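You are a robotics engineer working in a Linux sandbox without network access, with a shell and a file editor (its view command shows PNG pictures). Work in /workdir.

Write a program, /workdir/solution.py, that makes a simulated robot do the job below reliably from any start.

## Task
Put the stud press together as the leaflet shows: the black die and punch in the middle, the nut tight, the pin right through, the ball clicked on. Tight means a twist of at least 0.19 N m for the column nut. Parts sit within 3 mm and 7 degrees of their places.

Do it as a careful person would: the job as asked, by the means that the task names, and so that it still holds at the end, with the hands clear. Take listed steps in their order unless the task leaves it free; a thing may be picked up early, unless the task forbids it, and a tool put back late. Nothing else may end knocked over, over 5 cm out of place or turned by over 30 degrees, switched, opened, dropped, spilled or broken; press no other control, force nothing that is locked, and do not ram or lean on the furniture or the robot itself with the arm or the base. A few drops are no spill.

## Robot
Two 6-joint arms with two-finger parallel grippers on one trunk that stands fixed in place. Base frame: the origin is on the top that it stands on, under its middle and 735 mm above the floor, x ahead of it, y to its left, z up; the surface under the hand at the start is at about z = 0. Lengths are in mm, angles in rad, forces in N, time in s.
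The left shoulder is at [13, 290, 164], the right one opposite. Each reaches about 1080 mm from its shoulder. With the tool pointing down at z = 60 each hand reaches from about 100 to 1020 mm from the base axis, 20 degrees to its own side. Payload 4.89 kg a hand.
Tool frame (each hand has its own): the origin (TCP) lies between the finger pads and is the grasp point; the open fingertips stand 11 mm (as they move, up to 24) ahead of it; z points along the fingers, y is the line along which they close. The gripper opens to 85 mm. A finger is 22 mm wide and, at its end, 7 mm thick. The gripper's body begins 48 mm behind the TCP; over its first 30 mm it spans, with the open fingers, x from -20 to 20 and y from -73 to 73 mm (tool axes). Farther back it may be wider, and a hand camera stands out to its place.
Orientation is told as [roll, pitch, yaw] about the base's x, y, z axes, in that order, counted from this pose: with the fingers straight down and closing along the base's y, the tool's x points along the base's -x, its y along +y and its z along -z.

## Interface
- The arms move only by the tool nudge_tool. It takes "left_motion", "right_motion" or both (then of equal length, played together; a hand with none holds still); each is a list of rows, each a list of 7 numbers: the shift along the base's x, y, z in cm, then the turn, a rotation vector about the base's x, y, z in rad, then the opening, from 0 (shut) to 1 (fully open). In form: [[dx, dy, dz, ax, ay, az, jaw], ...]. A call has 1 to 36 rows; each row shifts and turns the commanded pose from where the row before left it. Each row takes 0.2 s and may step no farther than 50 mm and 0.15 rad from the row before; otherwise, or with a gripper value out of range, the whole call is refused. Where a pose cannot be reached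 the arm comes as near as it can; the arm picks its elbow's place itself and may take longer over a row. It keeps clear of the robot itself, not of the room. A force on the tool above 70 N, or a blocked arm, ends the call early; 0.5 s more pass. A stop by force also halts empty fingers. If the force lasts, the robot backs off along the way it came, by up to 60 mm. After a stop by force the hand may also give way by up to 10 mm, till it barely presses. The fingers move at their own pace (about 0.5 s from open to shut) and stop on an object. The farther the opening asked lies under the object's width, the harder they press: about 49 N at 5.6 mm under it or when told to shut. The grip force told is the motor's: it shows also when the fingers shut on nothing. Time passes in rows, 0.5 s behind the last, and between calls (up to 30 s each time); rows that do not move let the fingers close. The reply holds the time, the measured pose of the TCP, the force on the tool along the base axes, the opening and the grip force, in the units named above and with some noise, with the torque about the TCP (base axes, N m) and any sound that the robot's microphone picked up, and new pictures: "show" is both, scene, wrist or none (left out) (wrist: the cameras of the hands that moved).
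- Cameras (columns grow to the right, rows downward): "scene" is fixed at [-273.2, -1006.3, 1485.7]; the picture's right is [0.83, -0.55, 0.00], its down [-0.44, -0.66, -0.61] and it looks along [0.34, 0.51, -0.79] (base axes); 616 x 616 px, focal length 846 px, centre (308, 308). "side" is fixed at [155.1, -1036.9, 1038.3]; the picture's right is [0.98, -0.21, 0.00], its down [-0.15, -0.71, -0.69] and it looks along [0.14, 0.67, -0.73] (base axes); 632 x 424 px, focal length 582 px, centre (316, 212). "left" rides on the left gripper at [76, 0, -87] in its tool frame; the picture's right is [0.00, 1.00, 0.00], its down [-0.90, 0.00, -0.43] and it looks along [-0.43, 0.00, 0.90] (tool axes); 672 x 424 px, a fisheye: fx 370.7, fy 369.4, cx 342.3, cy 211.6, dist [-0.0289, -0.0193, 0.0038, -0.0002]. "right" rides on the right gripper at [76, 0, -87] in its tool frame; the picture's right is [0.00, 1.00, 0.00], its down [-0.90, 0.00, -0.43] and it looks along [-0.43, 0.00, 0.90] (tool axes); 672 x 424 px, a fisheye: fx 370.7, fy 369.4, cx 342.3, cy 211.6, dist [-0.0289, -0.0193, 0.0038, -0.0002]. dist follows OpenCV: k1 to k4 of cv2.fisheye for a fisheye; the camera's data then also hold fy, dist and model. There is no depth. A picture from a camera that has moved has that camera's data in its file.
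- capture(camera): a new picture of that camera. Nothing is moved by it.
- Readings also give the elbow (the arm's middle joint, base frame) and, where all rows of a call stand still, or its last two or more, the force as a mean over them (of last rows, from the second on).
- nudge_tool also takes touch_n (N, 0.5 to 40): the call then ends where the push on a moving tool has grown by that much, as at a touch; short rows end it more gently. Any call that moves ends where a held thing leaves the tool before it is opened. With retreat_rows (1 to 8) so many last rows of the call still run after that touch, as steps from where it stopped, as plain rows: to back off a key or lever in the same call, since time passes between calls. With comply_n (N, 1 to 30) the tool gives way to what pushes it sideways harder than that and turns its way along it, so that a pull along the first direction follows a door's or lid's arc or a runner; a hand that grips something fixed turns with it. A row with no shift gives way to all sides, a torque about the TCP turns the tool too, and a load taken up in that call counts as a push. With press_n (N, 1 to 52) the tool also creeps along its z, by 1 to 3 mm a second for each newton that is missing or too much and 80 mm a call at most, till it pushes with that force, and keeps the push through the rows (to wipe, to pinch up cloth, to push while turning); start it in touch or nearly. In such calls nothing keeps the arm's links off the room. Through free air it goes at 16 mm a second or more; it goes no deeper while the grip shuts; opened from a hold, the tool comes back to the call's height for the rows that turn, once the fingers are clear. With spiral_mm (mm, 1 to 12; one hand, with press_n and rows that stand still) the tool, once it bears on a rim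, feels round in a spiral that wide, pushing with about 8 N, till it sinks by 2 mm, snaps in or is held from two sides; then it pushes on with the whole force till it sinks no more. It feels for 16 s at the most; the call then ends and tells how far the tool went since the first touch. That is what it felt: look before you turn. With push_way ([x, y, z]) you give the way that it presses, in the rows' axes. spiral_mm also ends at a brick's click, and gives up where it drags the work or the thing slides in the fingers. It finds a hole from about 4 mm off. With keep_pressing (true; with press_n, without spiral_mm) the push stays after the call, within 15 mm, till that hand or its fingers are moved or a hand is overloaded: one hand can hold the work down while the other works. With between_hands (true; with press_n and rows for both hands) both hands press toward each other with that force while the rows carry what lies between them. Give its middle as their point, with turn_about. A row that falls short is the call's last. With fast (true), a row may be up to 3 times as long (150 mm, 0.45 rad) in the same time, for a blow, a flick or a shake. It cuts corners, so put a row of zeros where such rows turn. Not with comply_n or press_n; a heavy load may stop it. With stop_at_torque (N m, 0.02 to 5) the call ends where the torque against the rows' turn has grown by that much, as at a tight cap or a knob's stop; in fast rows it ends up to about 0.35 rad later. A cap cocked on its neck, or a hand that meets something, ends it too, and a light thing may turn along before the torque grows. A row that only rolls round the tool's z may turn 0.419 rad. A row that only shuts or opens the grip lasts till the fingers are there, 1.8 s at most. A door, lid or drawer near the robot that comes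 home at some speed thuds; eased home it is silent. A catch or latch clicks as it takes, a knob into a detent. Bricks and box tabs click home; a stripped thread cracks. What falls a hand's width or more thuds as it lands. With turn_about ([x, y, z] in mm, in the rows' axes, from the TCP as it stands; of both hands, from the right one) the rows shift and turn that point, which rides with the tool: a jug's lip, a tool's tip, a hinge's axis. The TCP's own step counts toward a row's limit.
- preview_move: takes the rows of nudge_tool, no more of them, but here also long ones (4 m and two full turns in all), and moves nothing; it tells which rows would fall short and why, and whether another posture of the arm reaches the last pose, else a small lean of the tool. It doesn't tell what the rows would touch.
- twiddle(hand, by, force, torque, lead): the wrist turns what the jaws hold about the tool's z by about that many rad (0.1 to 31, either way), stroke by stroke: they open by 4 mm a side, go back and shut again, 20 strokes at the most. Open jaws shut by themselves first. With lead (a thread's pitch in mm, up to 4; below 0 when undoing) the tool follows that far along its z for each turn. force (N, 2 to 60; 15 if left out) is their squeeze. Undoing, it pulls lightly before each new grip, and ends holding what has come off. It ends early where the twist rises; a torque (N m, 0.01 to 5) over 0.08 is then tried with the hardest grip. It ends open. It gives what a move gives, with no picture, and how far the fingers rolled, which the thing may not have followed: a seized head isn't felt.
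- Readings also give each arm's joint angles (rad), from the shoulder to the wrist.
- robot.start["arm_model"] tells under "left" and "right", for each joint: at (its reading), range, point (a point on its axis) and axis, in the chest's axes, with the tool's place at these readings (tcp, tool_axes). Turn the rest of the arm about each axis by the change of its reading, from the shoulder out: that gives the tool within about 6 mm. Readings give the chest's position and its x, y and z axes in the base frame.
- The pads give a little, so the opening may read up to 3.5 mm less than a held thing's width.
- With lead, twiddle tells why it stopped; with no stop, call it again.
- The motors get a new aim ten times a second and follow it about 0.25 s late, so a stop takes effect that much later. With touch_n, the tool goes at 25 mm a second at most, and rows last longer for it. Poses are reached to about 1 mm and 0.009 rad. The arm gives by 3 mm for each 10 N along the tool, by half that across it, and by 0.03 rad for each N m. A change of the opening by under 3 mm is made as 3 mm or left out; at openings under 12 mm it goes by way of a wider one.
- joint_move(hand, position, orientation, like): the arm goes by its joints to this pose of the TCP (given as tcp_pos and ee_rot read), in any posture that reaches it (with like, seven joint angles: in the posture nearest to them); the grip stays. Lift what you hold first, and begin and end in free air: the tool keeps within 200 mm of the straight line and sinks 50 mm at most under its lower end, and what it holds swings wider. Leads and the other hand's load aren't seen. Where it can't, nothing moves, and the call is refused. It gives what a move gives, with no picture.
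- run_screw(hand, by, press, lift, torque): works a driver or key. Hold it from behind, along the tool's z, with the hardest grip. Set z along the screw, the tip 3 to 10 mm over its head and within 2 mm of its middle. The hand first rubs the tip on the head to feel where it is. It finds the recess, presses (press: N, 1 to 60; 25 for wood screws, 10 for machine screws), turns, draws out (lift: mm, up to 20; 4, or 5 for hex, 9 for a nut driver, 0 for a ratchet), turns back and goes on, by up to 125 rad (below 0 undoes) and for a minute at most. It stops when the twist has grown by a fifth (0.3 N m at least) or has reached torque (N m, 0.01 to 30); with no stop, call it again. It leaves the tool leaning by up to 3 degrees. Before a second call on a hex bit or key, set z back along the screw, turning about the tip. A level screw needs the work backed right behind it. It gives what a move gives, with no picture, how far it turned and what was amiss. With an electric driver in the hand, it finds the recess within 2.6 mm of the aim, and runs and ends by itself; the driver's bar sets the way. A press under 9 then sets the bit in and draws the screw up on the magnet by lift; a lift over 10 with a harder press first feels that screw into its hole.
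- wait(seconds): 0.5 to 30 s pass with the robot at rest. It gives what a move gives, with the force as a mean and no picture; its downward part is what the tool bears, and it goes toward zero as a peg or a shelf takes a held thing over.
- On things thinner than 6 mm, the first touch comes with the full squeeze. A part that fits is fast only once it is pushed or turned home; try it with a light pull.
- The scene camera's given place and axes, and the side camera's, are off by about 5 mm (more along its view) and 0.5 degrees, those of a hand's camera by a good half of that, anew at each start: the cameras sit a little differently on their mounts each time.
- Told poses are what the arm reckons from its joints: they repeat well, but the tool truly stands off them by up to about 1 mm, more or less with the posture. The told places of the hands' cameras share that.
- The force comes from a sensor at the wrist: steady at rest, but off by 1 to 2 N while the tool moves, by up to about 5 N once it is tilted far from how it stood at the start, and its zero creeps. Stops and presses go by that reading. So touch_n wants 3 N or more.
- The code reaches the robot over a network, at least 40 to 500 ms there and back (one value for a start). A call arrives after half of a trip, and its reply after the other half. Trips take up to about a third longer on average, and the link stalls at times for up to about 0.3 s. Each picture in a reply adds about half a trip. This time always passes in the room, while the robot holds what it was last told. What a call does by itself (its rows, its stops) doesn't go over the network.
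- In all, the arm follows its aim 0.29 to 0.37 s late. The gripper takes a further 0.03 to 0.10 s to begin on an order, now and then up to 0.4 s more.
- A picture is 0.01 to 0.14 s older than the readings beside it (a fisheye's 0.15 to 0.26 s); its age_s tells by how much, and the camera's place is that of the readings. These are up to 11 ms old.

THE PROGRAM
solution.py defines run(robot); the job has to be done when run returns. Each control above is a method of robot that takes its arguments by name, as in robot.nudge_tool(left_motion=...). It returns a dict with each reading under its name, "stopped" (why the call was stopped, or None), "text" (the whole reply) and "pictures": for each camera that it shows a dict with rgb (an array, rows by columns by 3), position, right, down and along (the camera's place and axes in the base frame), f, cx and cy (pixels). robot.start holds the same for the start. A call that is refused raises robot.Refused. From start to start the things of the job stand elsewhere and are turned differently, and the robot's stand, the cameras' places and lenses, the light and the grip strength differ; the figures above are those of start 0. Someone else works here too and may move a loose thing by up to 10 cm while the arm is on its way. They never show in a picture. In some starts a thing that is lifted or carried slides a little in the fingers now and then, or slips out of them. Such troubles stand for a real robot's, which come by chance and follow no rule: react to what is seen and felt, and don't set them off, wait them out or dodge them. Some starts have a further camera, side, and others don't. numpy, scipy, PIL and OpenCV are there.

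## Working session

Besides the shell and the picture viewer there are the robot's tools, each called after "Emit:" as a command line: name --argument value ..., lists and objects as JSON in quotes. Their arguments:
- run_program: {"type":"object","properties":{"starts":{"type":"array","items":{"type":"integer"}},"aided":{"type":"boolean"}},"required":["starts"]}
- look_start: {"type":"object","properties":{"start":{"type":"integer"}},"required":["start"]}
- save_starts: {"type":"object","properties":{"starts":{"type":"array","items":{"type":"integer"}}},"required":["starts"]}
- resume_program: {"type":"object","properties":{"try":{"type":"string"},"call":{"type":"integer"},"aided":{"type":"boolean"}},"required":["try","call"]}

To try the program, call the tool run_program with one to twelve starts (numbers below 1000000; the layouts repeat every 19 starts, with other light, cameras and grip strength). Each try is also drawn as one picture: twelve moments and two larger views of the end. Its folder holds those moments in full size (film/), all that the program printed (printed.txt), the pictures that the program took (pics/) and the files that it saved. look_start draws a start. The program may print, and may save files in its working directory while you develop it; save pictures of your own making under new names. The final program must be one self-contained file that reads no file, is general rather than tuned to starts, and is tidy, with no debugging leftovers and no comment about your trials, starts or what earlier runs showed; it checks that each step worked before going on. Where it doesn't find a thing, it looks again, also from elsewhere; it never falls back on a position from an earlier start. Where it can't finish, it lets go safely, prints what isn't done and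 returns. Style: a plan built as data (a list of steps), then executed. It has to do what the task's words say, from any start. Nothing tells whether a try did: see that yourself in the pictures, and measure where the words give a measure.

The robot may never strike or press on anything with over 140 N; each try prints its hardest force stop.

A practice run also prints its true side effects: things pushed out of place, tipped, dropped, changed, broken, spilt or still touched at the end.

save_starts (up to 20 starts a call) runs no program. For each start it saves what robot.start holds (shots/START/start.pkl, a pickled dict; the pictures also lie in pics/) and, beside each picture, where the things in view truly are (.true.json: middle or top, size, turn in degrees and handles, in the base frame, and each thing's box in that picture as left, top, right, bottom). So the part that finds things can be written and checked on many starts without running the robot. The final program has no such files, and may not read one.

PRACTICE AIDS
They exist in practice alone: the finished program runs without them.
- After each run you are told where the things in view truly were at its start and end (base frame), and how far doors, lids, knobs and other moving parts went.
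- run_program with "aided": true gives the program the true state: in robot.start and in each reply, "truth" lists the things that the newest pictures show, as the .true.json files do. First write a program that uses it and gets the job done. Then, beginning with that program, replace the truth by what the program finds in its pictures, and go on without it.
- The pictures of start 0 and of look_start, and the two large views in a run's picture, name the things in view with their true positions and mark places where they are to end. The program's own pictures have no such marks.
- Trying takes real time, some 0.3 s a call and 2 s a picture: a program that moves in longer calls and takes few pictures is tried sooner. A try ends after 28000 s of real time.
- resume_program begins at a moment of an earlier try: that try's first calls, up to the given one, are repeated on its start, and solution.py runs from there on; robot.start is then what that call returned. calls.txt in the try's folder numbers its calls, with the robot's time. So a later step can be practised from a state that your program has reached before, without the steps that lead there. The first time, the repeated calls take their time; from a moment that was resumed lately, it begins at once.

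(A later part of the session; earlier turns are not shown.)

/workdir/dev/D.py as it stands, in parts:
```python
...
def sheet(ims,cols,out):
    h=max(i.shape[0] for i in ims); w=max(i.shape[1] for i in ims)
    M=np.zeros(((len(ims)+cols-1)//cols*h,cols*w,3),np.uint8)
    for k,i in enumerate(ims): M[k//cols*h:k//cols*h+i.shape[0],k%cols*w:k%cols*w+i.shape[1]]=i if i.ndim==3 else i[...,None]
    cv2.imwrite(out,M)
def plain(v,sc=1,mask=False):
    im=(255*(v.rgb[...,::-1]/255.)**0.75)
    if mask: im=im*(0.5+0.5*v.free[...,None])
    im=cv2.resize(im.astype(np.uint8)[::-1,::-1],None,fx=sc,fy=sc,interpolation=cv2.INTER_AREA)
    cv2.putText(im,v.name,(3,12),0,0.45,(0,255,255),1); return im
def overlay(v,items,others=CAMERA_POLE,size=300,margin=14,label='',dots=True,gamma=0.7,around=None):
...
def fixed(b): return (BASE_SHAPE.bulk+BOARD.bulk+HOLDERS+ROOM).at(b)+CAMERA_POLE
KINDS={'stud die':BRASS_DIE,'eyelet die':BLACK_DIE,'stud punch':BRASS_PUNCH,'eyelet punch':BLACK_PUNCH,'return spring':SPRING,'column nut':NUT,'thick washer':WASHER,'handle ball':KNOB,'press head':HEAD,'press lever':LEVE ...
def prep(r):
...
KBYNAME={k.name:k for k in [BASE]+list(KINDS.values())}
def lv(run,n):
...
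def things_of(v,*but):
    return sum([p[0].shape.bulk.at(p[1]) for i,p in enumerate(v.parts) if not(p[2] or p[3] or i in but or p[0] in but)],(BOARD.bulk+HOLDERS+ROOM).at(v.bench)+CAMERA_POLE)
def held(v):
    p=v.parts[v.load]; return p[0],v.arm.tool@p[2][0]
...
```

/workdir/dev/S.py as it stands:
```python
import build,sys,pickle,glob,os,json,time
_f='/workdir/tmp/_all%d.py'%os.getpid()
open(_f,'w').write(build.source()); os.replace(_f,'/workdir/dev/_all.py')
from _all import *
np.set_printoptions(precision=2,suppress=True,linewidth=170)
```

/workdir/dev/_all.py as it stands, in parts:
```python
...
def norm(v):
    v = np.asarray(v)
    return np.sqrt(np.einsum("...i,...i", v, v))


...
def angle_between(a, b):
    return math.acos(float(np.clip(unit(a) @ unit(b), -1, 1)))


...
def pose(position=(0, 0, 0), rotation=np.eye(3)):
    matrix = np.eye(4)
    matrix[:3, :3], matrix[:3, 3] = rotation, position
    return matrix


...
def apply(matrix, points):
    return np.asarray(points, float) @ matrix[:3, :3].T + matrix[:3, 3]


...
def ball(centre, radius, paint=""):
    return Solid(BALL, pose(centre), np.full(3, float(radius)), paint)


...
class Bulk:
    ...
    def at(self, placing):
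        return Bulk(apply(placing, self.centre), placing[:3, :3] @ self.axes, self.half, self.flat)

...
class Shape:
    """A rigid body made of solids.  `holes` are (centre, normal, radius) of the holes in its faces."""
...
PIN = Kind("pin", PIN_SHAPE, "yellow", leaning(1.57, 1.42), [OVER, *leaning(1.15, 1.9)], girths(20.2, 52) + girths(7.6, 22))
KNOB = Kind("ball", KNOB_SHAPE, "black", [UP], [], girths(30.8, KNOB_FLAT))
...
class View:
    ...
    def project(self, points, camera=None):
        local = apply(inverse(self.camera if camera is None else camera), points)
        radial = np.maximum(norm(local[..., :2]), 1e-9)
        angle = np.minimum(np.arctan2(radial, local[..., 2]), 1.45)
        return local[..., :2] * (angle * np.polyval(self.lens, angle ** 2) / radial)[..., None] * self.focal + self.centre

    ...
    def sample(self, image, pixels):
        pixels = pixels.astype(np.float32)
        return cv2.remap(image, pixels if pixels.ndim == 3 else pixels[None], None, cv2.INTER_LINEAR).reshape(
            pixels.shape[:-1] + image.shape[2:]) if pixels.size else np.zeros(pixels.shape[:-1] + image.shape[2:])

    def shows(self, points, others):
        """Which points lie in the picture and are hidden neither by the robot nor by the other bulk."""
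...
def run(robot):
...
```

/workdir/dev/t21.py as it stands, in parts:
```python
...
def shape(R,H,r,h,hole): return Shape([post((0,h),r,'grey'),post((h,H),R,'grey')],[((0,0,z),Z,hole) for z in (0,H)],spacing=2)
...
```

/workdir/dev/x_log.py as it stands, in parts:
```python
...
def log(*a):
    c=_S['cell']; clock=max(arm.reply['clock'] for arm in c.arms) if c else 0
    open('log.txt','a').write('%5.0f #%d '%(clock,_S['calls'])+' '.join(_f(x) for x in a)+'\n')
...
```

View /workdir/runs/016_start0/film.png

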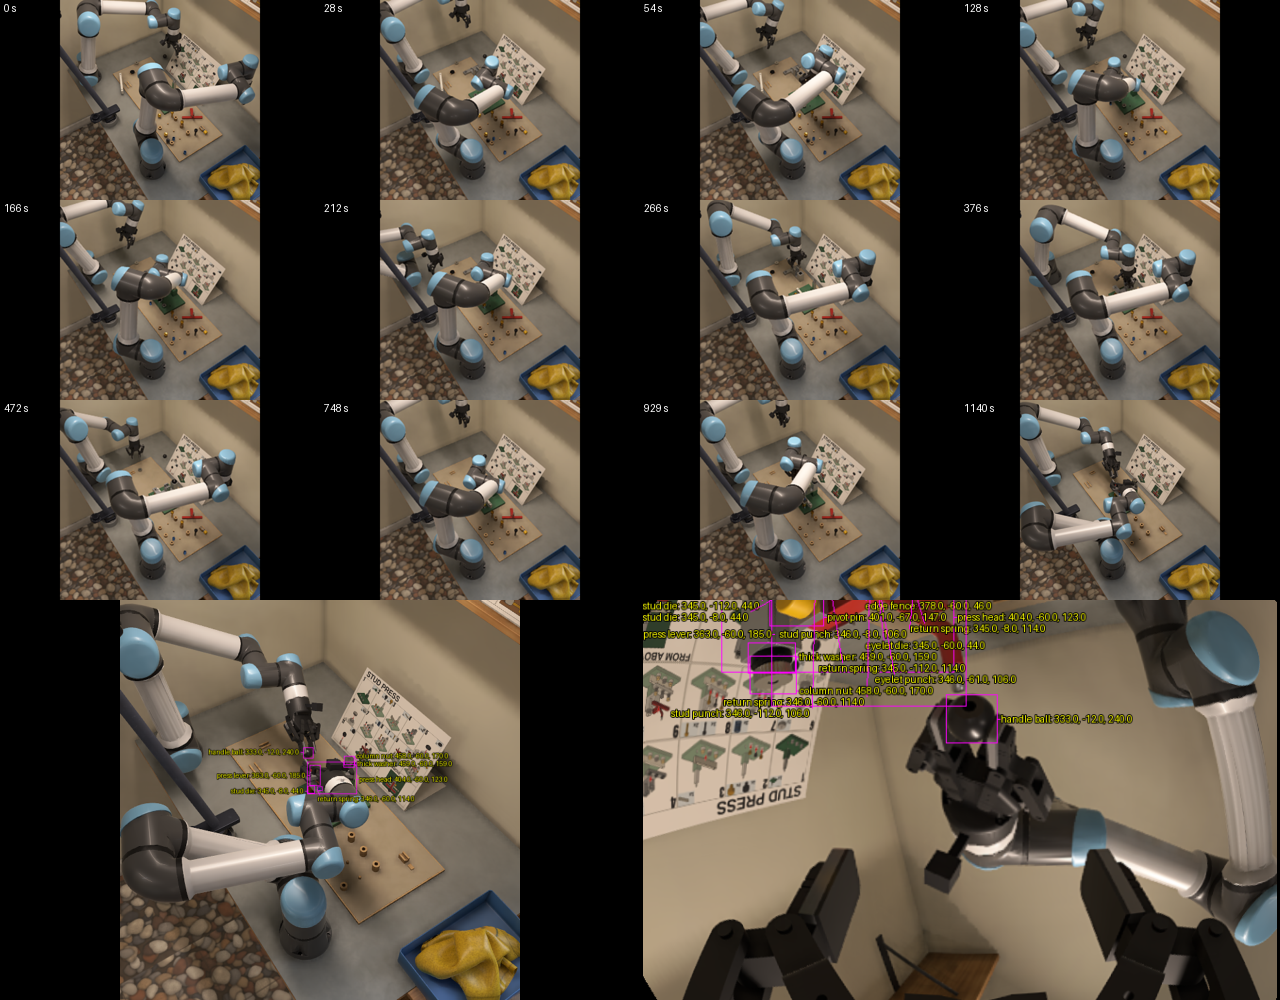

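```bash
cd /workdir; cat > dev/L.sh <<'EOF'
#!/bin/bash
# L.sh run fromstep tostep
awk -v a="STEP $2 " -v b="STEP $3 " 'index($0,a){p=1} index($0,b){p=0} p' /workdir/runs/$1/log.txt | grep -v "  like\| seek cpu\|make_ready cpu\|fit_in cpu\|!! fit_in\|!! make_r" | sed "s/stopped in row [0-9]* (\(left\|right\) hand): //; s/the force on the tool changed*.*/chg/; s/it sank and bears.*/sank/; s/ cpu[0-9]\.[0-9]*//; s/'clock.*//; s/'//g; s/measure_hold/hold/; s/choose_pick/pick/" | cut -c1-${4:-160}
EOF
chmod +x dev/L.sh; dev/L.sh 016_start0 14 99 | head -22; echo; dev/L.sh 016_start1 7 99 | grep -v "examine\|reach_in\|pick" | head -50
```

```text
 1054 #294 == STEP 14 pin rss 293
 1061 #296 examine pin [v121, v122] [449.9 -394.3 26.0] moved 2.54 tilt 90 [0.68]
 1061 #296 pick right lean 5 w 20.20 cost 0.47 mid [-26.2 0.0 18.6] rel 90
 1070 #300 reach_in corr [0.0 0.6 -0.2] miss [0.7 -0.0 0.3] 
 1074 #302 pick_up width 20.40 F [-1.2 -1.1 -0.9]
 1077 #303 hold v124 d [-2.4 -1.3 -0.5] rot 0.49 sup 0.77
 1077 #303 line_up drift [1.1 -0.3 0.2 -1.2] short 0.00 lean 0 yaw 1.56
 1085 #305     touch off [-0.3 0.8 -0.6] F [-1.2 -2.0 -1.1] w 20.40 chg
 1088 #307 is_seated True [v125] like 0.74 off [-0.1 -0.4 0.0] drift [1.0 0.0 -0.3 -3.9]
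 1088 #307 == STEP 15 ball rss 293
 1096 #309 examine ball [v126, v127] [627.8 301.8 15.9] moved 1.55 tilt 0 [0.9]
 1111 #312 examine_ball 5 [0.0 0.0 -1.0]
 1111 #312 pick left lean 1 w 30.80 cost 0.18 mid [-0.0 0.0 14.9] rel 0
 1119 #316 reach_in corr [-1.6 0.5 0.3] miss [-0.3 -0.4 0.5] 
 1124 #318 pick_up width 32.80 F [-0.1 -0.6 0.4]
 1124 #319 hold v132 d [0.2 0.8 1.0] rot -0.00 sup 0.93
 1140 #324 inspect_ball True [2.0 -4.0 100.0]
 1140 #324 Traceback (most recent call last):
  File "solution.py", line 2104, in run
    try: _run(_R(robot)); log(END)
         ~~~~^^^^^^^^^^^
  File "solution.py", line 1995, in run

  657 #154 == STEP 7 spring rss 294
  683 #163 hold v079 d [-0.2 -0.4 0.0] rot -9.59 sup 0.84
  686 #164 hold v080 d [0.2 0.3 0.4] rot -0.30 sup 0.85
  686 #164 line_up drift [-0.9 -0.8 -0.1 0.5] short 0.00 lean 10 yaw -0.79
  692 #168     touch off [0.7 -0.7 2.2] F [0.0 0.3 0.4] w 16.80 chg
  701 #169     spiral off [-0.1 1.8 -0.5] F [-0.7 0.2 1.6] w 16.00 sank
  704 #171 is_seated False [v081] like 0.00 off [-138.4 -47.3 -90.6] drift [-0.9 -1.0 -0.0 1.1]
  712 #173 is_seated True [v082, v083] like 0.72 off [0.7 0.1 -0.4] drift [-0.5 -0.7 -0.4 0.4]
  712 #173 == STEP 8 spring rss 294
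  743 #183 hold v087 d [-2.3 0.6 3.4] rot -10.82 sup 0.81
  746 #184 hold v088 d [0.3 0.1 -0.1] rot 0.35 sup 0.70
  746 #184 line_up drift [-0.2 -0.2 -0.1 -2.7] short 0.00 lean 10 yaw 0.52
  750 #186     touch off [0.5 0.2 1.1] F [-0.3 -0.3 -0.5] w 16.30 chg
  753 #188 is_seated True [v089] like 0.43 off [-0.0 -0.3 0.9] drift [-0.4 0.2 -0.0 -3.8]
  753 #188 == STEP 9 spring rss 294
  782 #197 hold v093 d [-3.1 0.5 3.5] rot -0.45 sup 0.75
  782 #197 line_up drift [-0.1 -0.5 0.2 -2.3] short 0.00 lean 0 yaw 1.04
  789 #201     touch off [0.4 0.2 -1.1] F [-0.8 -0.1 0.2] w 15.70 chg
  793 #203 is_seated False [v094] like 0.32 off [-0.7 -0.2 0.3] drift [-0.1 -0.1 0.1 -3.7]
  800 #205 is_seated True [v095, v096] like 0.36 off [-0.1 -0.1 -1.0] drift [-0.1 0.4 -0.1 -4.5]
  800 #205 == STEP 10 brass punch rss 294
  827 #214 hold v100 d [0.1 0.3 0.5] rot 0.37 sup 0.68
  827 #214 line_up drift [-0.3 -0.2 -0.1 -4.0] short 0.00 lean 0 yaw 1.04
  838 #218     touch off [-0.1 0.2 0.6] F [-0.8 -0.5 0.5] w 19.50 chg
  842 #220 is_seated True [v101] like 0.85 off [-0.0 0.4 -0.5] drift [-0.3 -0.3 -0.0 -3.5]
  842 #220 == STEP 11 black punch rss 294
  869 #229 hold v105 d [-1.0 0.5 0.4] rot -0.21 sup 0.63
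  869 #229 line_up drift [-0.1 -0.5 -0.2 -0.6] short 0.00 lean 0 yaw 1.04
  876 #233     touch off [0.2 0.3 47.8] F [-0.9 -0.3 0.1] w 19.50 chg
  883 #234     spiral off [3.2 -1.5 31.0] F [-0.2 -0.6 0.3] w 19.50 sank
  887 #235     spiral off [2.6 -1.5 26.1] F [-0.6 -0.5 0.5] w 19.50 sank
  900 #236     spiral off [-2.0 0.6 5.6] F [0.0 -0.6 -1.1] w 19.50 sank
  918 #237     spiral off [-0.1 -2.4 2.6] F [1.3 -2.0 7.0] w 19.50  
  922 #238     touch off [-1.5 -2.2 53.3] F [-0.3 -0.6 -0.9] w 19.50  
  925 #240 hold v106 d [3.4 -0.8 -0.6] rot 1.11 sup 0.57
  925 #240 line_up drift [0.0 -0.4 -0.2 -0.5] short 0.00 lean 1 yaw 1.04
  933 #242     touch off [-0.1 0.5 7.4] F [-0.5 -0.3 -0.4] w 19.50 chg
  950 #243     spiral off [2.1 -0.9 3.6] F [3.3 0.1 6.7] w 19.50  
  968 #244     spiral off [8.7 1.7 3.0] F [-0.9 3.1 7.0] w 19.50  
  985 #245     spiral off [9.2 5.8 2.1] F [-0.6 2.6 8.1] w 19.50  
 1002 #246     spiral off [7.9 9.8 2.0] F [1.1 0.9 7.2] w 19.50  
 1006 #248 is_seated False [v107] like 0.16 off [-0.1 0.5 -0.6] drift [-0.5 -0.9 -0.2 4.3]
 1018 #251 is_seated False [v108, v109] like 0.21 off [-0.9 0.2 0.2] drift [-1.2 -2.1 -0.6 6.0]
 1108 #271 survey ball[506 362 25]/13 lever[469 -169 57]/0 pin[450 -293 26]/91 punch[329 -95 42]/1 bpunch[354 62 80]/98
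 1214 #290 survey ball[506 362 25]/13 lever[469 -169 57]/0 pin[450 -293 26]/91 punch[329 -95 42]/1 bpunch[377 37 68]/79 bpunch[365 51 48]/67 cpu10.9
 1432 #311 END
```

```bash
cd /workdir/dev; cat > v.py <<'EOF'
"""v.py run n1 n2 ... [-m margin] [-s size] [-at x,y,z] : crops around the held part / given point, with model dots"""
from D import *
import argparse
ap=argparse.ArgumentParser(); ap.add_argument('items',nargs='+'); ap.add_argument('-m',type=float,default=90); ap.add_argument('-s',type=int,default=400); ap.add_argument('-c',type=int,default=4)
ap.add_argument('-at'); ap.add_argument('-full',action='store_true'); ap.add_argument('-dots',action='store_true'); ap.add_argument('-t'); a=ap.parse_args()
ims=[]
for it in a.items:
    if 'start' in it: run=it; continue
    v=lv(run,int(it)); lab=run.split('_')[1][5:]+' '+v.name
    if a.t and v.truth: print(lab,[(t['name'].split()[0],[int(x) for x in t['centre']],t['tilt']) for t in v.truth if any(w in t['name'] for w in a.t.split(','))])
    if a.full: v.name=lab; ims.append(plain(v,a.s/672)); continue
    if a.at: P=apply(v.bench,[float(x) for x in a.at.split(',')])
    elif v.load: k,T=held(v); P=apply(T,k.shape.centre)
    else: P=apply(v.arm.tool,(0,0,55))
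    items=[(p[0].shape,p[1]) for p in v.parts if not p[2] and not p[3]]+([(held(v)[0].shape,held(v)[1])] if v.load else [])
    ims.append(overlay(v,items,things_of(v),size=a.s,margin=a.m,dots=a.dots,label=lab,around=[(Shape([ball((0,0,0),1)],spacing=.5),pose(P))],gamma=.8))
sheet(ims,min(a.c,len(ims)),'../tmp/o.png')
EOF
python3 v.py 016_start0 81 82 83 84 93 94 95 109 -t spring
```

```text
0 v081_line_up_spring [('return', [346, -9, 114], 0), ('return', [262, -455, 23], 0), ('return', [345, -61, 140], 0)]
0 v082_line_up_spring [('return', [346, -9, 114], 0), ('return', [262, -455, 23], 0), ('return', [343, -63, 145], 2)]
0 v083_carry_out_spring [('return', [346, -9, 114], 0), ('return', [262, -455, 23], 0), ('return', [434, 16, 37], 90)]
0 v084_second_look_spring [('return', [346, -9, 114], 0), ('return', [262, -455, 23], 0), ('return', [434, 16, 37], 90)]
0 v093_line_up_spring [('return', [346, -9, 114], 0), ('return', [262, -455, 23], 0), ('return', [347, -61, 142], 5)]
0 v094_line_up_spring [('return', [346, -9, 114], 0), ('return', [262, -455, 23], 0), ('return', [343, -59, 141], 6)]
0 v095_carry_out_spring [('return', [346, -9, 114], 0), ('return', [262, -455, 23], 0), ('return', [344, -59, 116], 15)]
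0 v109_line_up_black_punch [('return', [345, -8, 114], 0), ('return', [345, -113, 114], 0), ('return', [344, -59, 116], 15)]
```

View /workdir/tmp/o.png

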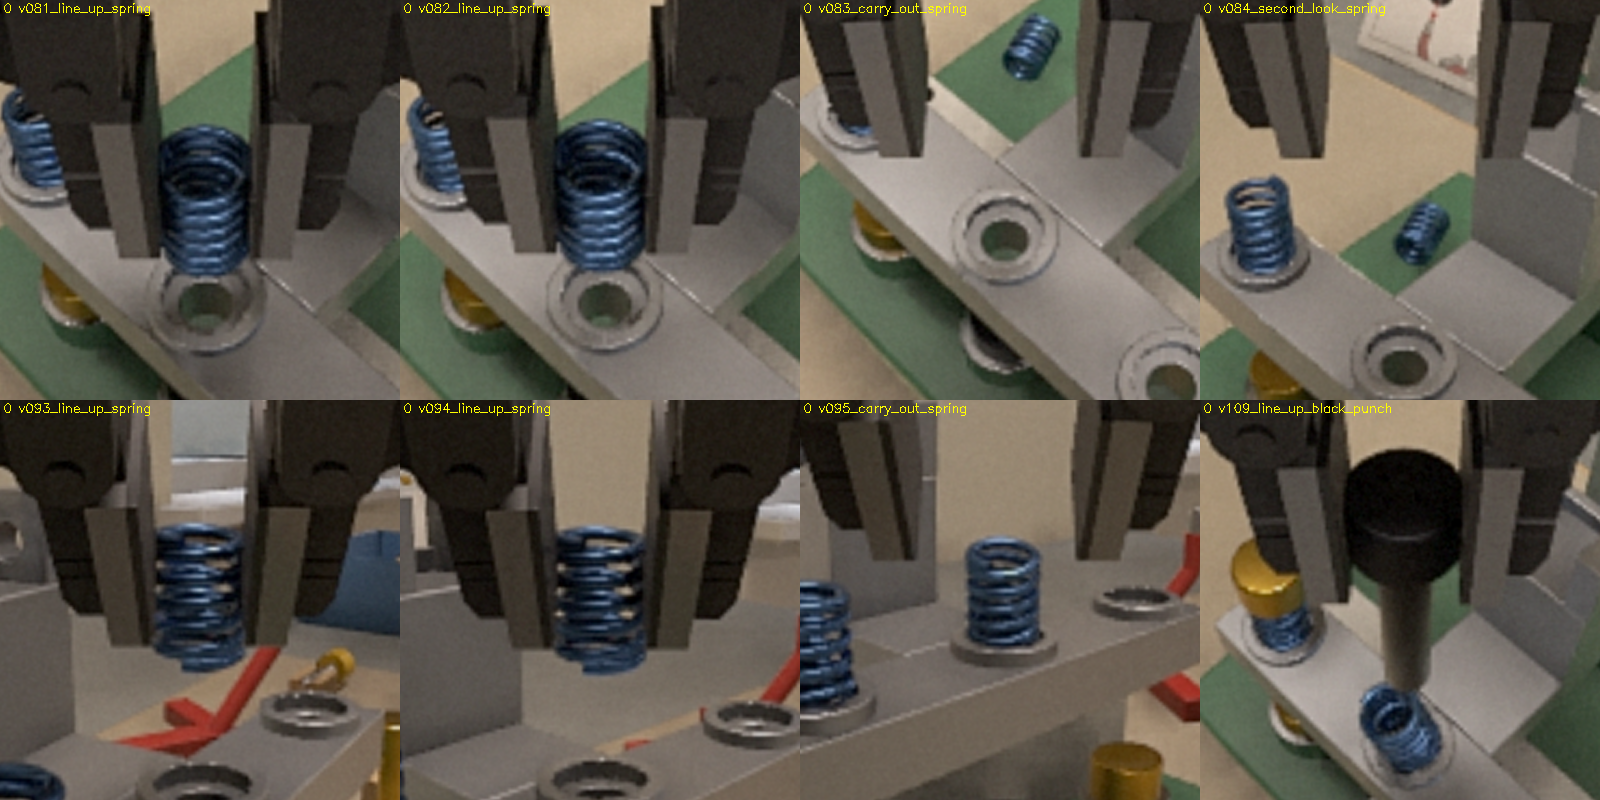

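```bash
cd /workdir/dev; cat > tl.py <<'EOF'
"""timeline of truth changes of things that are not being handled; and nominal-vs-truth at line_up"""
from D import *
def load(f):
    d=pickle.load(open(f,'rb')); return d['truth'],d['state'],d['hand']
for run in sys.argv[1:]:
    print('=====',run); known=[]; last=None
    for f in sorted(glob.glob(f'../runs/{run}/v[0-9]*.pkl')):
        T,st,hand=load(f); nm=os.path.basename(f)[:-4]
        if not T: continue
        used=set(); out=[]
        T=[t for t in T if t['name'] in KINDS]
        rest=[]
        for t in T:
            c=[i for i,k in enumerate(known) if k['name']==t['name'] and i not in used and norm(np.array(k['centre'])-t['centre'])<2.3 and abs(k['tilt']-t['tilt'])<5]
            if c: used.add(c[0])
            else: rest.append(t)
        for t in rest:
            c=[i for i,k in enumerate(known) if k['name']==t['name'] and i not in used]
            total={'stud die':2,'stud punch':2,'return spring':3}.get(t['name'],1)
            if sum(k['name']==t['name'] for k in known)<total: known.append(t); used.add(len(known)-1); continue
            i=min(c,key=lambda i:norm(np.array(known[i]['centre'])-t['centre'])); used.add(i); o=known[i]; known[i]=t
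            if nm.split('_')[-1]!=KINDS[t['name']].name.split()[-1] or not any(w in nm for w in ('line_up','carry_out','inspect')): out.append('%s %s/%d->%s/%d'%(t['name'],[int(x) for x in o['centre']],o['tilt'],[int(x) for x in t['centre']],t['tilt']))
        a=[a for a in st['arms'] if a[0]==hand][0]
        if 'line_up' in nm and a[5] and not (last and 'line_up' in last):
            p=st['parts'][a[5]]; k=KBYNAME[p[0]]; P=a[6]@p[2][0]; c=apply(P,k.shape.centre)
            tr=min((t for t in T if KINDS[t['name']] is k),key=lambda t:norm(t['centre']-c),default=None)
            if tr:
                e=tr['centre']-c; ti=math.degrees(angle_between(P[:3,2],Z)); ti=min(ti,180-ti) if k.twins else ti; tt=min(tr['tilt'],180-tr['tilt']) if k.twins else tr['tilt']
                if norm(e)>2.2 or abs(tt-ti)>2.5 and k not in (KNOB,PIN): out.append('HOLD err tool-frame %s tilt %d vs %d'%(a[6][:3,:3].T@e,tt,ti))
        if out: print(nm,'; '.join(out).replace(', ',' '))
        last=nm
EOF
python3 tl.py 016_start{0,1,3,4,5,6} | cut -c1-250
```

```text
===== 016_start0
v046_examine_head press head [464 169 48]/0->[458 145 48]/0
v051_line_up_head HOLD err tool-frame [-2.12 -0.58  0.24] tilt 0 vs 0
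v063_examine_nut column nut [404 350 19]/0->[388 273 19]/0
v072_screw_down_nut column nut [458 -60 178]/0->[458 -60 170]/0
v093_line_up_spring HOLD err tool-frame [-2.91  0.23  0.25] tilt 5 vs 0
v110_carry_out_black_punch return spring [344 -59 116]/15->[346 -61 114]/0
v124_line_up_pin HOLD err tool-frame [-2.59 -0.1  -1.87] tilt 91 vs 89
===== 016_start1
v075_screw_down_nut column nut [458 40 178]/0->[458 40 170]/0
v107_carry_out_black_punch return spring [350 42 113]/60->[360 58 110]/90
===== 016_start3
v062_screw_down_nut column nut [458 -60 178]/0->[458 -60 170]/0
v110_second_look_black_punch stud die [345 -112 44]/0->[357 -88 42]/180; eyelet die [345 -61 44]/0->[352 -53 45]/5; eyelet punch [344 -59 181]/2->[113 -161 8]/84; return spring [349 -56 113]/52->[350 -57 113]/59
v111_second_look_black_punch eyelet die [352 -53 45]/5->[353 -53 45]/10
v112_examine_black_punch eyelet die [353 -53 45]/10->[353 -53 48]/8
v113_examine_black_punch eyelet die [353 -53 48]/8->[354 -51 49]/16
v114_examine_black_punch eyelet die [354 -51 49]/16->[354 -50 51]/26
v115_examine_black_punch eyelet die [354 -50 51]/26->[354 -38 40]/90
v132_carry_out_black_punch return spring [350 -57 113]/59->[365 -52 112]/101
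v141_examine_black_punch eyelet punch [310 -75 33]/114->[250 -4 19]/84
v147_carry_out_black_punch return spring [365 -52 112]/101->[372 -60 110]/90
===== 016_start4
v045_pick_up_head press head [414 205 48]/0->[463 288 48]/0
v051_line_up_head HOLD err tool-frame [-2.41 -0.39  0.44] tilt 0 vs 0
v061_line_up_nut HOLD err tool-frame [-2.38  0.64 -0.06] tilt 1 vs 0
v064_screw_down_nut column nut [458 -10 178]/0->[458 -10 170]/0
v092_carry_out_black_punch stud die [345 42 44]/0->[359 78 42]/180; return spring [350 -8 113]/69->[349 -6 113]/52
v093_second_look_black_punch eyelet punch [129 28 8]/84->[129 31 8]/84
v118_hand_over_black_punch eyelet punch [129 31 8]/84->[436 149 160]/46
v129_hand_over_black_punch eyelet punch [238 57 19]/84->[338 154 156]/47
v131_carry_out_black_punch eyelet die [345 -10 44]/0->[360 17 40]/79; return spring [349 -6 113]/52->[347 -5 113]/62
v140_examine_black_punch eyelet punch [315 -48 35]/119->[287 -118 19]/84
v146_carry_out_black_punch eyelet die [360 17 40]/79->[360 18 40]/85; return spring [347 -5 113]/62->[349 -6 113]/50
v155_hand_over_black_punch eyelet punch [250 -19 19]/84->[340 -154 156]/40
v157_carry_out_black_punch eyelet die [360 18 40]/85->[361 19 40]/90; return spring [349 -6 113]/50->[349 -6 113]/58
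v167_carry_out_black_punch return spring [349 -6 113]/58->[349 -5 113]/48
===== 016_start5
v026_examine_brass_die stud die [235 -230 26]/0->[295 -123 22]/90
v039_hand_over_brass_die stud die [295 -123 22]/90->[335 24 169]/42
v065_screw_down_nut column nut [458 -60 178]/0->[458 -60 170]/0
v088_line_up_brass_punch HOLD err tool-frame [-2.05  0.11  0.84] tilt 2 vs 0
v089_line_up_brass_punch press head [403 -60 122]/1->[404 -58 123]/0; return spring [345 -59 114]/0->[345 -56 114]/0; return spring [347 -3 113]/63->[352 5 114]/90
v090_carry_out_brass_punch edge fence [377 -59 46]/0->[379 -63 46]/0; press head [404 -58 123]/0->[405 -61 123]/0; thick washer [458 -60 160]/1->[460 -61 159]/0; stud die [345 -8 44]/0->[355 -42 40]/90; return spring [345 -56 114]/0->[347 -60 114]/0;
v092_second_look_brass_punch stud die [358 -116 45]/5->[359 -118 46]/5
v093_examine_brass_punch eyelet die [357 -93 40]/90->[357 -88 40]/90; stud die [359 -118 46]/5->[364 -107 44]/2
v100_line_up_brass_punch HOLD err tool-frame [-2.25 -0.16  0.62] tilt 1 vs 0
v101_carry_out_brass_punch return spring [350 -4 113]/64->[350 -6 113]/49
v110_line_up_brass_punch HOLD err tool-frame [-1.36  0.26  2.69] tilt 1 vs 0
v121_hand_over_brass_punch stud punch [245 -63 19]/84->[439 188 159]/43
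v123_carry_out_brass_punch return spring [347 -60 114]/0->[348 -63 114]/0; return spring [350 -6 113]/49->[378 14 71]/90
===== 016_start6
v034_examine_black_die eyelet die [262 -382 24]/0->[331 -419 24]/180
```

```bash
cd /workdir; for s in 0 1 3 4 5; do echo "-- $s"; grep "STEP\|is_seated\|measure_hold" runs/016_start$s/log.txt | awk '/STEP/{printf "\n%s: ", $6 ($7!="rss"?$7:"")} /is_seated/{for(i=1;i<=NF;i++) if($i=="like") printf "%s%s ", substr($4,1,1), $(i+1)} /measure_hold/{s=$0; sub(/.* d /,"",s); sub(/ cpu.*/,"",s); gsub(/ /,",",s); sub(/,rot,/," r",s); sub(/,sup,/," s",s); printf "{%s} ", s}' | cut -c1-150; done
```

```text
-- 0

brassdie: {[0.9,-0.9,0.0] r-0.22 s0.78} T0.77 
blackdie: {[0.1,-0.8,-0.3] r0.25 s0.83} T0.91 
brassdie: {[1.6,-0.8,0.1] r0.27 s0.81} T0.85 
fence: {[0.5,-0.4,0.2] r0.41 s0.77} T0.96 
head: {[-1.1,0.8,0.2] r-0.56 s0.63} F0.00 T0.67 
washer: {[0.9,0.3,0.1] r-0.26 s0.88} T0.91 
nut: {[0.1,-0.0,0.4] r0.35 s0.82} T0.75 T0.70 
spring: {[-0.2,-0.8,-0.1] r-0.09 s0.72} T0.67 
spring: {[-3.3,-0.6,5.6] r1.81 s0.86} {[-0.4,-0.0,-0.3] r0.40 s0.85} F0.01 F0.01 {[-3.2,0.5,3.8] r0.48 s0.55} {[-0.2,0.2,-0.0] r0.01 s0.58} T0.76 
spring: {[0.7,-0.8,0.4] r-0.10 s0.76} T0.79 
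brasspunch: {[0.3,-0.9,0.1] r0.07 s0.73} T0.85 
blackpunch: {[0.1,-0.8,0.3] r0.07 s0.70} T0.92 
brasspunch: {[0.4,-1.0,0.5] r0.27 s0.72} T0.83 
lever: {[-0.6,-0.1,-0.0] r0.06 s0.75} T0.74 
pin: {[-2.4,-1.3,-0.5] r0.49 s0.77} T0.74 
ball: {[0.2,0.8,1.0] r-0.00 s0.93} 
: 
-- 1

brassdie: {[-0.0,0.8,0.0] r-0.06 s0.81} T0.68 
blackdie: {[0.9,0.3,0.4] r-0.23 s0.77} T0.82 
brassdie: {[0.1,0.7,-0.3] r-0.41 s0.81} T0.69 
fence: {[-0.1,-0.3,0.3] r0.26 s0.79} T0.95 
head: {[-0.6,0.6,-0.3] r0.10 s0.58} T0.56 
washer: {[-0.3,-0.3,-0.1] r-0.05 s0.83} T0.88 
nut: {[0.1,-0.3,0.3] r0.38 s0.68} T0.75 T0.66 
spring: {[-0.2,-0.4,0.0] r-9.59 s0.84} {[0.2,0.3,0.4] r-0.30 s0.85} F0.00 T0.72 
spring: {[-2.3,0.6,3.4] r-10.82 s0.81} {[0.3,0.1,-0.1] r0.35 s0.70} T0.43 
spring: {[-3.1,0.5,3.5] r-0.45 s0.75} F0.32 T0.36 
brasspunch: {[0.1,0.3,0.5] r0.37 s0.68} T0.85 
blackpunch: {[-1.0,0.5,0.4] r-0.21 s0.63} {[3.4,-0.8,-0.6] r1.11 s0.57} F0.16 F0.21 
-- 3

brassdie: {[0.6,0.3,0.3] r-0.24 s0.79} T0.87 
blackdie: {[-3.9,0.2,2.0] r-14.28 s0.88} {[0.1,-0.1,-0.3] r0.05 s0.78} T0.57 
brassdie: {[-0.7,-1.1,1.1] r-2.89 s0.77} T0.82 
fence: {[-0.2,-0.9,-0.1] r-0.06 s0.84} T0.91 
head: {[-0.3,-0.6,0.0] r-0.54 s0.64} F0.00 T0.68 
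washer: {[-0.1,-0.9,-0.1] r-0.24 s0.85} T0.88 
nut: {[1.0,-0.8,0.5] r0.24 s0.72} T0.75 T0.70 
spring: {[-1.3,0.3,-0.3] r-0.04 s0.66} T0.74 
spring: {[-2.8,0.3,4.5] r1.95 s0.84} {[0.3,0.1,-0.2] r0.05 s0.79} T0.42 
spring: {[-2.3,0.4,1.3] r-2.54 s0.77} T0.77 
brasspunch: {[-0.6,0.1,-0.1] r0.25 s0.63} T0.85 
blackpunch: {[0.2,0.2,0.2] r0.33 s0.70} F0.13 F0.04 {[-0.5,0.5,0.1] r0.23 s0.53} F0.03 {[0.4,-0.9,0.6] r0.13 s0.65} F0.10 F0.02 {[2.4,-0.2,-1.8] r1.19
-- 4

brassdie: {[0.7,-0.3,-0.4] r-0.49 s0.84} T0.76 
blackdie: {[0.5,-0.5,0.6] r-0.02 s0.84} T0.89 
brassdie: {[1.1,-0.5,-0.3] r0.01 s0.79} T0.79 
fence: {[0.6,0.1,-0.5] r0.60 s0.91} T0.90 
head: {[-0.4,1.0,-0.0] r-0.42 s0.61} T0.63 
washer: {[0.2,0.5,0.2] r-0.03 s0.83} T0.90 
nut: {[-0.0,0.7,0.1] r-0.02 s0.79} T0.86 T0.69 
spring: {[-2.3,-0.3,1.7] r-10.14 s0.84} {[0.6,-0.4,-0.1] r0.42 s0.82} T0.72 
spring: {[-4.1,-0.1,5.1] r-10.82 s0.72} {[0.6,-0.2,0.6] r0.24 s0.71} T0.54 
spring: {[-0.1,-0.3,0.5] r-8.56 s0.81} {[0.4,0.1,0.2] r0.17 s0.80} T0.76 
brasspunch: {[0.0,-0.5,-0.1] r0.28 s0.73} T0.78 
blackpunch: {[1.2,-0.4,0.6] r-0.24 s0.65} F0.08 F0.05 {[-0.9,-0.6,-0.6] r0.56 s0.65} F0.20 F0.06 {[-0.6,-0.4,-0.2] r0.14 s0.68} F0.09 F0.00 {[0.6,0.8,
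-- 5

brassdie: {[1.0,-0.1,-0.2] r0.32 s0.76} T0.85 
blackdie: {[0.4,-0.2,-0.5] r-0.54 s0.81} T0.87 
brassdie: {[0.8,1.4,1.5] r0.19 s0.85} T0.81 
fence: {[0.5,1.2,-0.0] r0.50 s0.78} T0.93 
head: {[-0.1,0.8,0.2] r-0.37 s0.64} F0.00 T0.67 
washer: {[0.1,1.0,-0.1] r-0.21 s0.85} T0.91 
nut: {[-0.0,1.3,0.3] r0.29 s0.75} T0.73 T0.70 
spring: {[-2.0,0.1,5.1] r-4.45 s0.84} T0.47 
spring: {[-0.5,-0.2,2.0] r-8.14 s0.85} {[0.5,-0.6,0.2] r0.07 s0.70} T0.61 
spring: {[-0.5,-0.4,-0.1] r0.07 s0.68} T0.84 
brasspunch: {[-0.1,-0.1,0.4] r-0.14 s0.67} {[0.2,-0.8,-0.1] r0.13 s0.50} F0.02 F0.02 {[0.0,0.3,0.4] r-0.36 s0.64} F0.02 F0.01 {[-3.5,0.1,10.0] r0.60 s
```

```bash
cd /workdir; dev/L.sh 016_start3 7 10 | grep -v "hold\|line_up" | head -48; dev/L.sh 016_start6 0 99 | head -30
```

```text
  585 #143 == STEP 7 spring rss 291
  591 #145 examine spring [v063, v064] [508.2 -411.8 23.3] moved 0.58 tilt 0 [0.77]
  591 #145 pick right lean 0 w 16 cost 0.18 mid [0.0 -0.0 19.1] rel 0
  601 #149 reach_in corr [-1.1 -0.2 0.2] miss [-0.2 0.6 -0.2] 
  605 #151 pick_up width 15.70 F [0.2 1.2 -1.1]
  617 #156     touch off [-0.3 0.3 0.6] F [0.7 1.2 0.5] w 15.70 chg
  620 #158 is_seated True [v067] like 0.74 off [0.1 -0.2 0.9] drift [0.2 -0.0 0.1 -2.0]
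  620 #158 == STEP 8 spring rss 291
  627 #160 examine spring [v068, v069] [210.8 -64.2 23.3] moved 2.22 tilt 0 [0.72]
  627 #160 pick right lean 0 w 16 cost 0.18 mid [0.0 -0.0 19.1] rel 0
  636 #164 reach_in corr [-0.6 -0.8 -0.2] miss [-0.1 0.0 0.2] 
  641 #166 pick_up width 15.70 F [0.1 1.2 -0.7]
  651 #172     touch off [0.6 -0.1 0.6] F [0.3 1.1 0.5] w 15.70 chg
  654 #174 is_seated True [v073] like 0.42 off [-0.2 0.4 0.0] drift [-0.0 -0.3 -0.0 -1.3]
  654 #174 == STEP 9 spring rss 291
  662 #176 examine spring [v074, v075] [421.7 -491.8 12.2] moved 2.33 tilt 0 [0.77]
  662 #176 pick right lean 0 w 16 cost 0.18 mid [0.0 -0.0 19.1] rel 0
  672 #181 !! reach_in the hand met something on its way to the spring
  672 #181 !! pick_up the hand met something on its way to the spring
  679 #183 examine spring [v077, v078] [421.9 -491.8 12.3] moved 0.25 tilt 0 [0.8]
  679 #183 pick right lean 0 w 16 cost 0.18 mid [0.0 -0.0 19.1] rel 0
  692 #188 !! reach_in the hand met something on its way to the spring
  692 #188 !! pick_up the hand met something on its way to the spring
  700 #190 examine spring [v080, v081] [422.2 -491.7 12.4] moved 0.37 tilt 0 [0.75]
  700 #190 pick right lean 0 w 16 cost 0.18 mid [0.0 -0.0 19.1] rel 0
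  712 #195 !! reach_in the hand met something on its way to the spring
  712 #195 !! pick_up the hand met something on its way to the spring
  720 #197 examine spring [v083, v084] [422.2 -492.0 12.2] moved 0.30 tilt 0 [0.77]
  720 #197 pick right lean 0 w 16 cost 0.18 mid [0.0 -0.0 19.1] rel 0
  733 #202 !! reach_in the hand met something on its way to the spring
  733 #202 !! pick_up the hand met something on its way to the spring
  740 #204 examine spring [v086, v087] [421.8 -491.7 12.2] moved 0.46 tilt 0 [0.76]
  740 #204 pick right lean 0 w 16 cost 0.38 mid [4.0 -0.0 19.1] rel 0
  751 #208 reach_in corr [0.0 0.9 0.1] miss [-0.3 -0.2 0.1] 
  756 #210 pick_up width 15.70 F [0.0 0.5 -0.2]
  764 #213     touch off [0.5 0.3 2.5] F [0.9 1.3 0.4] w 15.70 chg
  770 #214     spiral off [0.9 1.5 -0.7] F [0.2 0.5 0.8] w 15.70 sank
  773 #216 is_seated True [v090] like 0.77 off [-0.1 0.5 0.7] drift [0.1 -0.3 -0.1 -0.9]
   63 #24 == STEP 0 brass die rss 293
   99 #26 examine brass die [v023, v024] [280.6 -180.4 24.5] moved 1.98 tilt 0 [0.8]
   99 #26 pick right lean 0 w 21.20 cost 0.40 mid [0.0 -0.0 27.8] rel 0
  108 #30 reach_in corr [-0.1 -0.2 -0.1] miss [-0.2 0.0 0.6] 
  111 #32 !! pick_up the brass die has left the fingers
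  122 #34 examine brass die [v026, v027] [265.6 -298.4 24.5] moved 2.32 tilt 0 [0.73]
  122 #34 pick right lean 0 w 21.20 cost 0.40 mid [0.0 -0.0 27.8] rel 0
  133 #38 reach_in corr [0.2 0.2 -0.1] miss [-0.4 -0.4 -0.0] 
  137 #40 pick_up width 21.90 F [0.0 -0.1 -0.8]
  141 #41 hold v029 d [0.9 -0.5 0.5] rot -0.34 sup 0.78
  141 #41 line_up drift [-0.7 -0.2 0.1 -1.8] short 0.00 lean 0 yaw 1.04
  148 #45     touch off [0.3 0.2 0.0] F [-0.3 0.1 0.1] w 21.90 chg
  151 #47 is_seated True [v030] like 0.70 off [0.1 -0.2 -0.0] drift [-0.4 -0.0 0.0 -1.8]
  151 #47 == STEP 1 black die rss 293
  162 #49 examine black die [v031, v032] [263.5 -382.8 24.7] moved 1.16 tilt 0 [0.84]
  162 #49 pick right lean 15 w 21.20 cost 0.70 mid [-2.5 -0.0 29.9] rel 15
  172 #53 reach_in corr [-0.9 0.2 0.3] miss [0.1 0.2 0.2] 
  176 #56 !! pick_up the fingers did not close on the black die as they should
  206 #62 examine black die [v037, v038] [332.3 -420.0 24.7] moved 0.32 tilt 180 [0.86]
  206 #62 examine black die [v037, v038] [332.3 -420.0 24.7] moved 78.22 tilt 180 [0.86]
  206 #62 pick right lean 0 w 8 cost 0.87 mid [0.0 -0.0 26.6] rel 180
  217 #66 reach_in corr [-0.8 0.1 -0.2] miss [0.3 -0.1 -0.3] 
  221 #68 pick_up width 9.70 F [-0.1 -0.1 -1.0]
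  223 #69 !! hand_over the hands find no place to meet
  224 #70 !! hand_over the hands find no place to meet
  225 #71 !! hand_over the hands find no place to meet
  227 #72 !! hand_over the hands find no place to meet
  228 #73 !! hand_over the hands find no place to meet
  229 #74 !! hand_over the hands find no place to meet
  231 #75 !! hand_over the hands find no place to meet
```

```bash
cd /workdir/dev; cat > t27.py <<'EOF'
from D import *
for run,n in (('016_start0',20),('016_start0',12),('016_start0',125),('016_start0',120)):
    v=lv(run,n); print(run,n,v.bench[:3,3])
    for t in v.truth: print('  ',t['name'],t['centre'],t['size'],t.get('foot_top_z'),t['tilt'])
EOF
python3 t27.py | awk '!s[$1 $2 $3 $4 $5]++' | cut -c1-110; python3 v.py 016_start3 74 75 76 88 016_start5 79 80 81 82 -m 110 -dots; ../dev/L.sh 016_start5 8 10 | grep -B3 -A3 "met some" | head -12
```

```text
016_start0 20 [345.69 -60.63   0.47]
   edge fence [208.0, 226.0, 28.0] [172.0, 14.0, 34.0] [11.0, 45.0] 0
   press head [464.0, 169.0, 48.0] [140.0, 145.0, 73.0] [11.0, 84.0] 0
   thick washer [330.0, 285.0, 23.0] [34.0, 34.0, 7.0] [19.0, 26.0] 0
   stud die [235.0, -295.0, 26.0] [22.0, 22.0, 26.0] [13.0, 39.0] 0
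   return spring [261.0, -342.0, 23.0] [17.0, 17.0, 24.0] [11.0, 35.0] 0
   stud punch [355.0, -295.0, 43.0] [20.0, 20.0, 64.0] [11.0, 75.0] 0
   eyelet die [222.0, -337.0, 24.0] [22.0, 22.0, 26.0] [11.0, 37.0] 0
   return spring [262.0, -455.0, 23.0] [17.0, 17.0, 24.0] [11.0, 35.0] 0
   eyelet punch [389.0, -390.0, 43.0] [20.0, 20.0, 64.0] [11.0, 75.0] 0
   stud die [280.0, -155.0, 24.0] [22.0, 22.0, 26.0] [11.0, 37.0] 0
   return spring [287.0, -36.0, 23.0] [17.0, 17.0, 24.0] [11.0, 35.0] 0
   stud punch [347.0, -201.0, 43.0] [20.0, 20.0, 64.0] [11.0, 75.0] 0
   press lever [462.0, -262.0, 58.0] [132.0, 99.0, 93.0] [11.0, 104.0] 0
   pivot pin [450.0, -394.0, 27.0] [21.0, 21.0, 60.0] [16.0, 39.0] 91
   column nut [404.0, 350.0, 19.0] [31.0, 31.0, 15.0] [11.0, 26.0] 0
   handle ball [629.0, 301.0, 15.0] [33.0, 33.0, 29.0] [0.0, 29.0] 0
016_start0 12 [345.69 -60.63   0.47]
016_start0 125 [345.69 -60.63   0.47]
   edge fence [378.0, -60.0, 46.0] [172.0, 14.0, 34.0] [29.0, 63.0] 0
   press head [404.0, -60.0, 123.0] [140.0, 145.0, 73.0] [86.0, 159.0] 0
   thick washer [459.0, -60.0, 159.0] [34.0, 34.0, 7.0] [156.0, 163.0] 0
   stud die [345.0, -112.0, 44.0] [22.0, 22.0, 26.0] [31.0, 57.0] 0
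   return spring [345.0, -8.0, 114.0] [17.0, 17.0, 24.0] [102.0, 126.0] 0
   stud punch [346.0, -8.0, 106.0] [20.0, 20.0, 64.0] [74.0, 138.0] 0
   eyelet die [345.0, -60.0, 44.0] [22.0, 22.0, 26.0] [31.0, 57.0] 0
   return spring [345.0, -112.0, 114.0] [17.0, 17.0, 24.0] [102.0, 126.0] 0
   eyelet punch [346.0, -61.0, 106.0] [20.0, 20.0, 64.0] [74.0, 138.0] 0
   stud die [345.0, -8.0, 44.0] [22.0, 22.0, 26.0] [31.0, 57.0] 0
   return spring [346.0, -60.0, 114.0] [17.0, 17.0, 24.0] [102.0, 126.0] 0
   stud punch [346.0, -112.0, 106.0] [20.0, 20.0, 64.0] [74.0, 138.0] 0
   press lever [363.0, -60.0, 185.0] [132.0, 99.0, 93.0] [138.0, 231.0] 0
   pivot pin [401.0, -67.0, 147.0] [21.0, 21.0, 60.0] [133.0, 161.0] 92
   column nut [458.0, -60.0, 170.0] [31.0, 31.0, 15.0] [163.0, 178.0] 0
016_start0 120 [345.69 -60.63   0.47]
   return spring [346.0, -61.0, 114.0] [17.0, 17.0, 24.0] [102.0, 126.0] 0
   press lever [363.0, -61.0, 185.0] [132.0, 99.0, 93.0] [138.0, 231.0] 0
  693 #190 == STEP 9 spring rss 292
  702 #192 examine spring [v077, v078] [546.6 -391.9 12.5] moved 6.29 tilt 0 [0.74]
  702 #192 pick right lean 0 w 16 cost 0.18 mid [0.0 -0.0 19.1] rel 0
  712 #197 !! reach_in the hand met something on its way to the spring
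  712 #197 !! pick_up the hand met something on its way to the spring
  718 #199 examine spring [v080, v081] [546.3 -392.2 9.8] moved 2.80 tilt 0 [0.73]
  718 #199 pick right lean 0 w 16 cost 0.38 mid [4.0 -0.0 19.1] rel 0
  727 #203 reach_in corr [0.4 0.2 -0.0] miss [-0.1 -0.0 0.1] 
```

View /workdir/tmp/o.png

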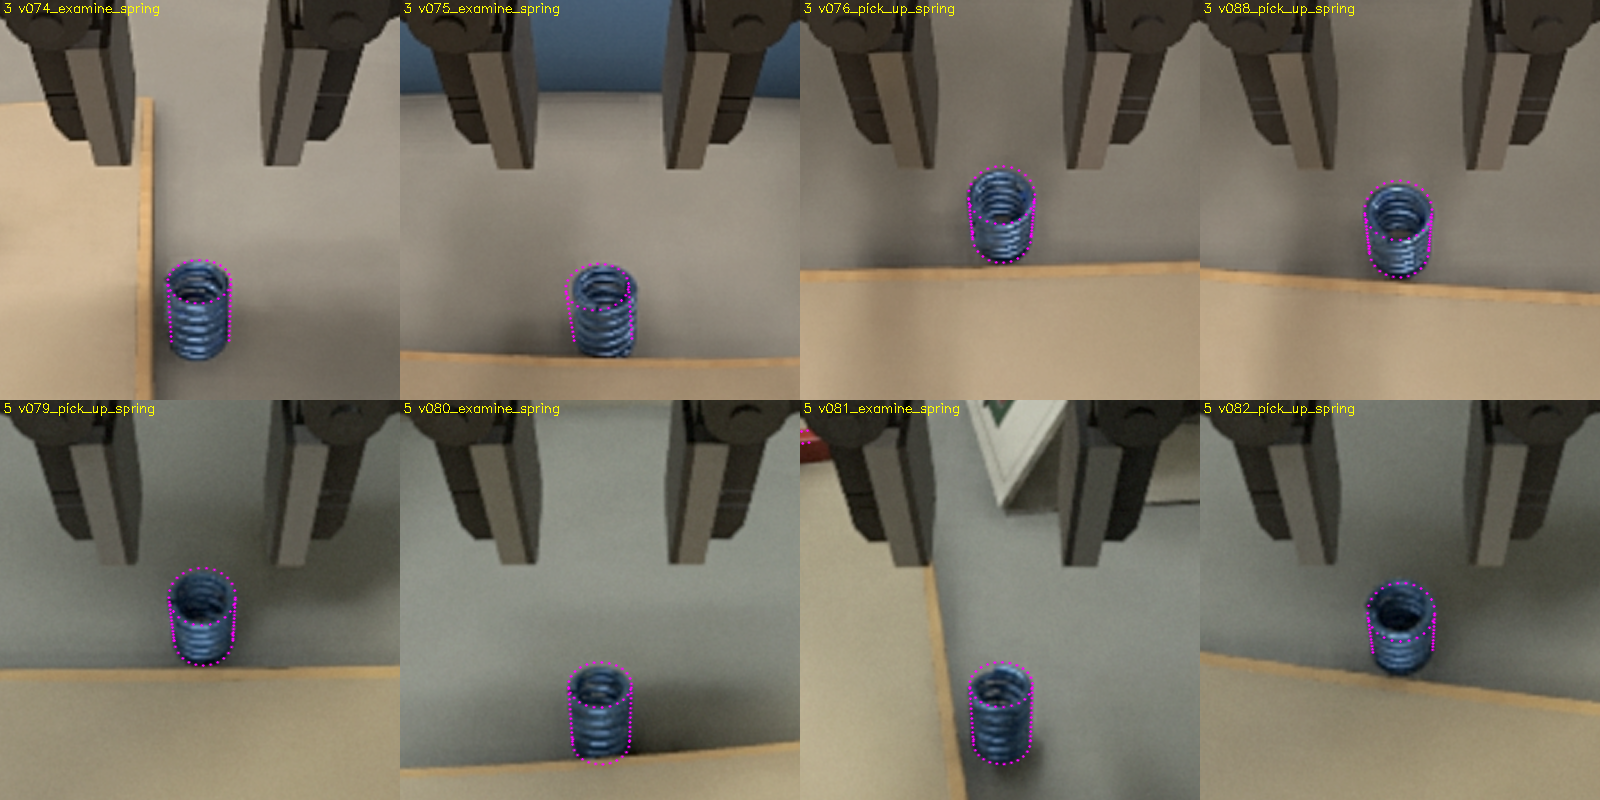

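```bash
cd /workdir/dev; cat > t28.py <<'EOF'
from D import *
V=[]
for run in ('016_start3','016_start5','016_start4','016_start0'):
    for f in sorted(glob.glob(f'../runs/{run}/v*_examine*.pkl')+glob.glob(f'../runs/{run}/v*_pick_up*.pkl')):
        v=lv(run,int(os.path.basename(f)[1:4])); 
        s=int(run[-1]); v.tb=pose((345,{3:-60,5:-60,4:-10,0:-60}[s],0)); V.append(v)
ims=[]
for name,axis,c,span in (('x+',0,187,(-400,400)),('x-',0,-140,(-400,400)),('y+',1,418,(-130,180)),('y-',1,-417,(-130,180))):
    us=c+np.arange(-12,12.1,.25); zs=np.arange(-3,20,.25); acc=np.zeros((len(zs),len(us))); n=0
    for v in V:
        ts=np.arange(*span,8.); P=np.zeros((len(ts),3)); P[:,axis]=c; P[:,1-axis]=ts; P[:,2]=13
        W=apply(v.tb,P); ok=(norm(W-v.eye)<260); 
        if ok.sum()<4: continue
        ok[ok]=v.shows(W[ok],things_of(v))
        if ok.sum()<4: continue
        G=np.zeros((len(zs),len(us),ok.sum(),3)); G[...,axis]=us[None,:,None]; G[...,1-axis]=ts[ok]; G[...,2]=zs[:,None,None]
        px=v.project(apply(v.tb,G.reshape(-1,3))).reshape(len(zs)*len(us),-1,2)
        m=np.sqrt(norm(v.sample(v.slopes,px))).mean(1).reshape(acc.shape); acc+=m/m.max(); n+=1
    acc/=max(n,1); pk=(acc==ndimage.maximum_filter(acc,9))&(acc>.6*acc.max())
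    print(name,n,[(us[j],zs[i],round(acc[i,j],2)) for i,j in zip(*np.nonzero(pk))])
    im=cv2.resize((255*(acc/acc.max())**2).astype(np.uint8)[::-1],None,fx=4,fy=4); cv2.putText(im,name,(3,14),0,.5,255); ims.append(im)
sheet(ims,4,'../tmp/o.png')
EOF
python3 t28.py | sed 's/np.float64//g'
```

```text
x+ 67 [((189.0), (10.0), (0.81))]
x- 136 [((-139.5), (9.5), (0.71))]
y+ 39 [((420.25), (9.5), (0.78))]
y- 75 [((-419.75), (9.5), (0.75))]
```

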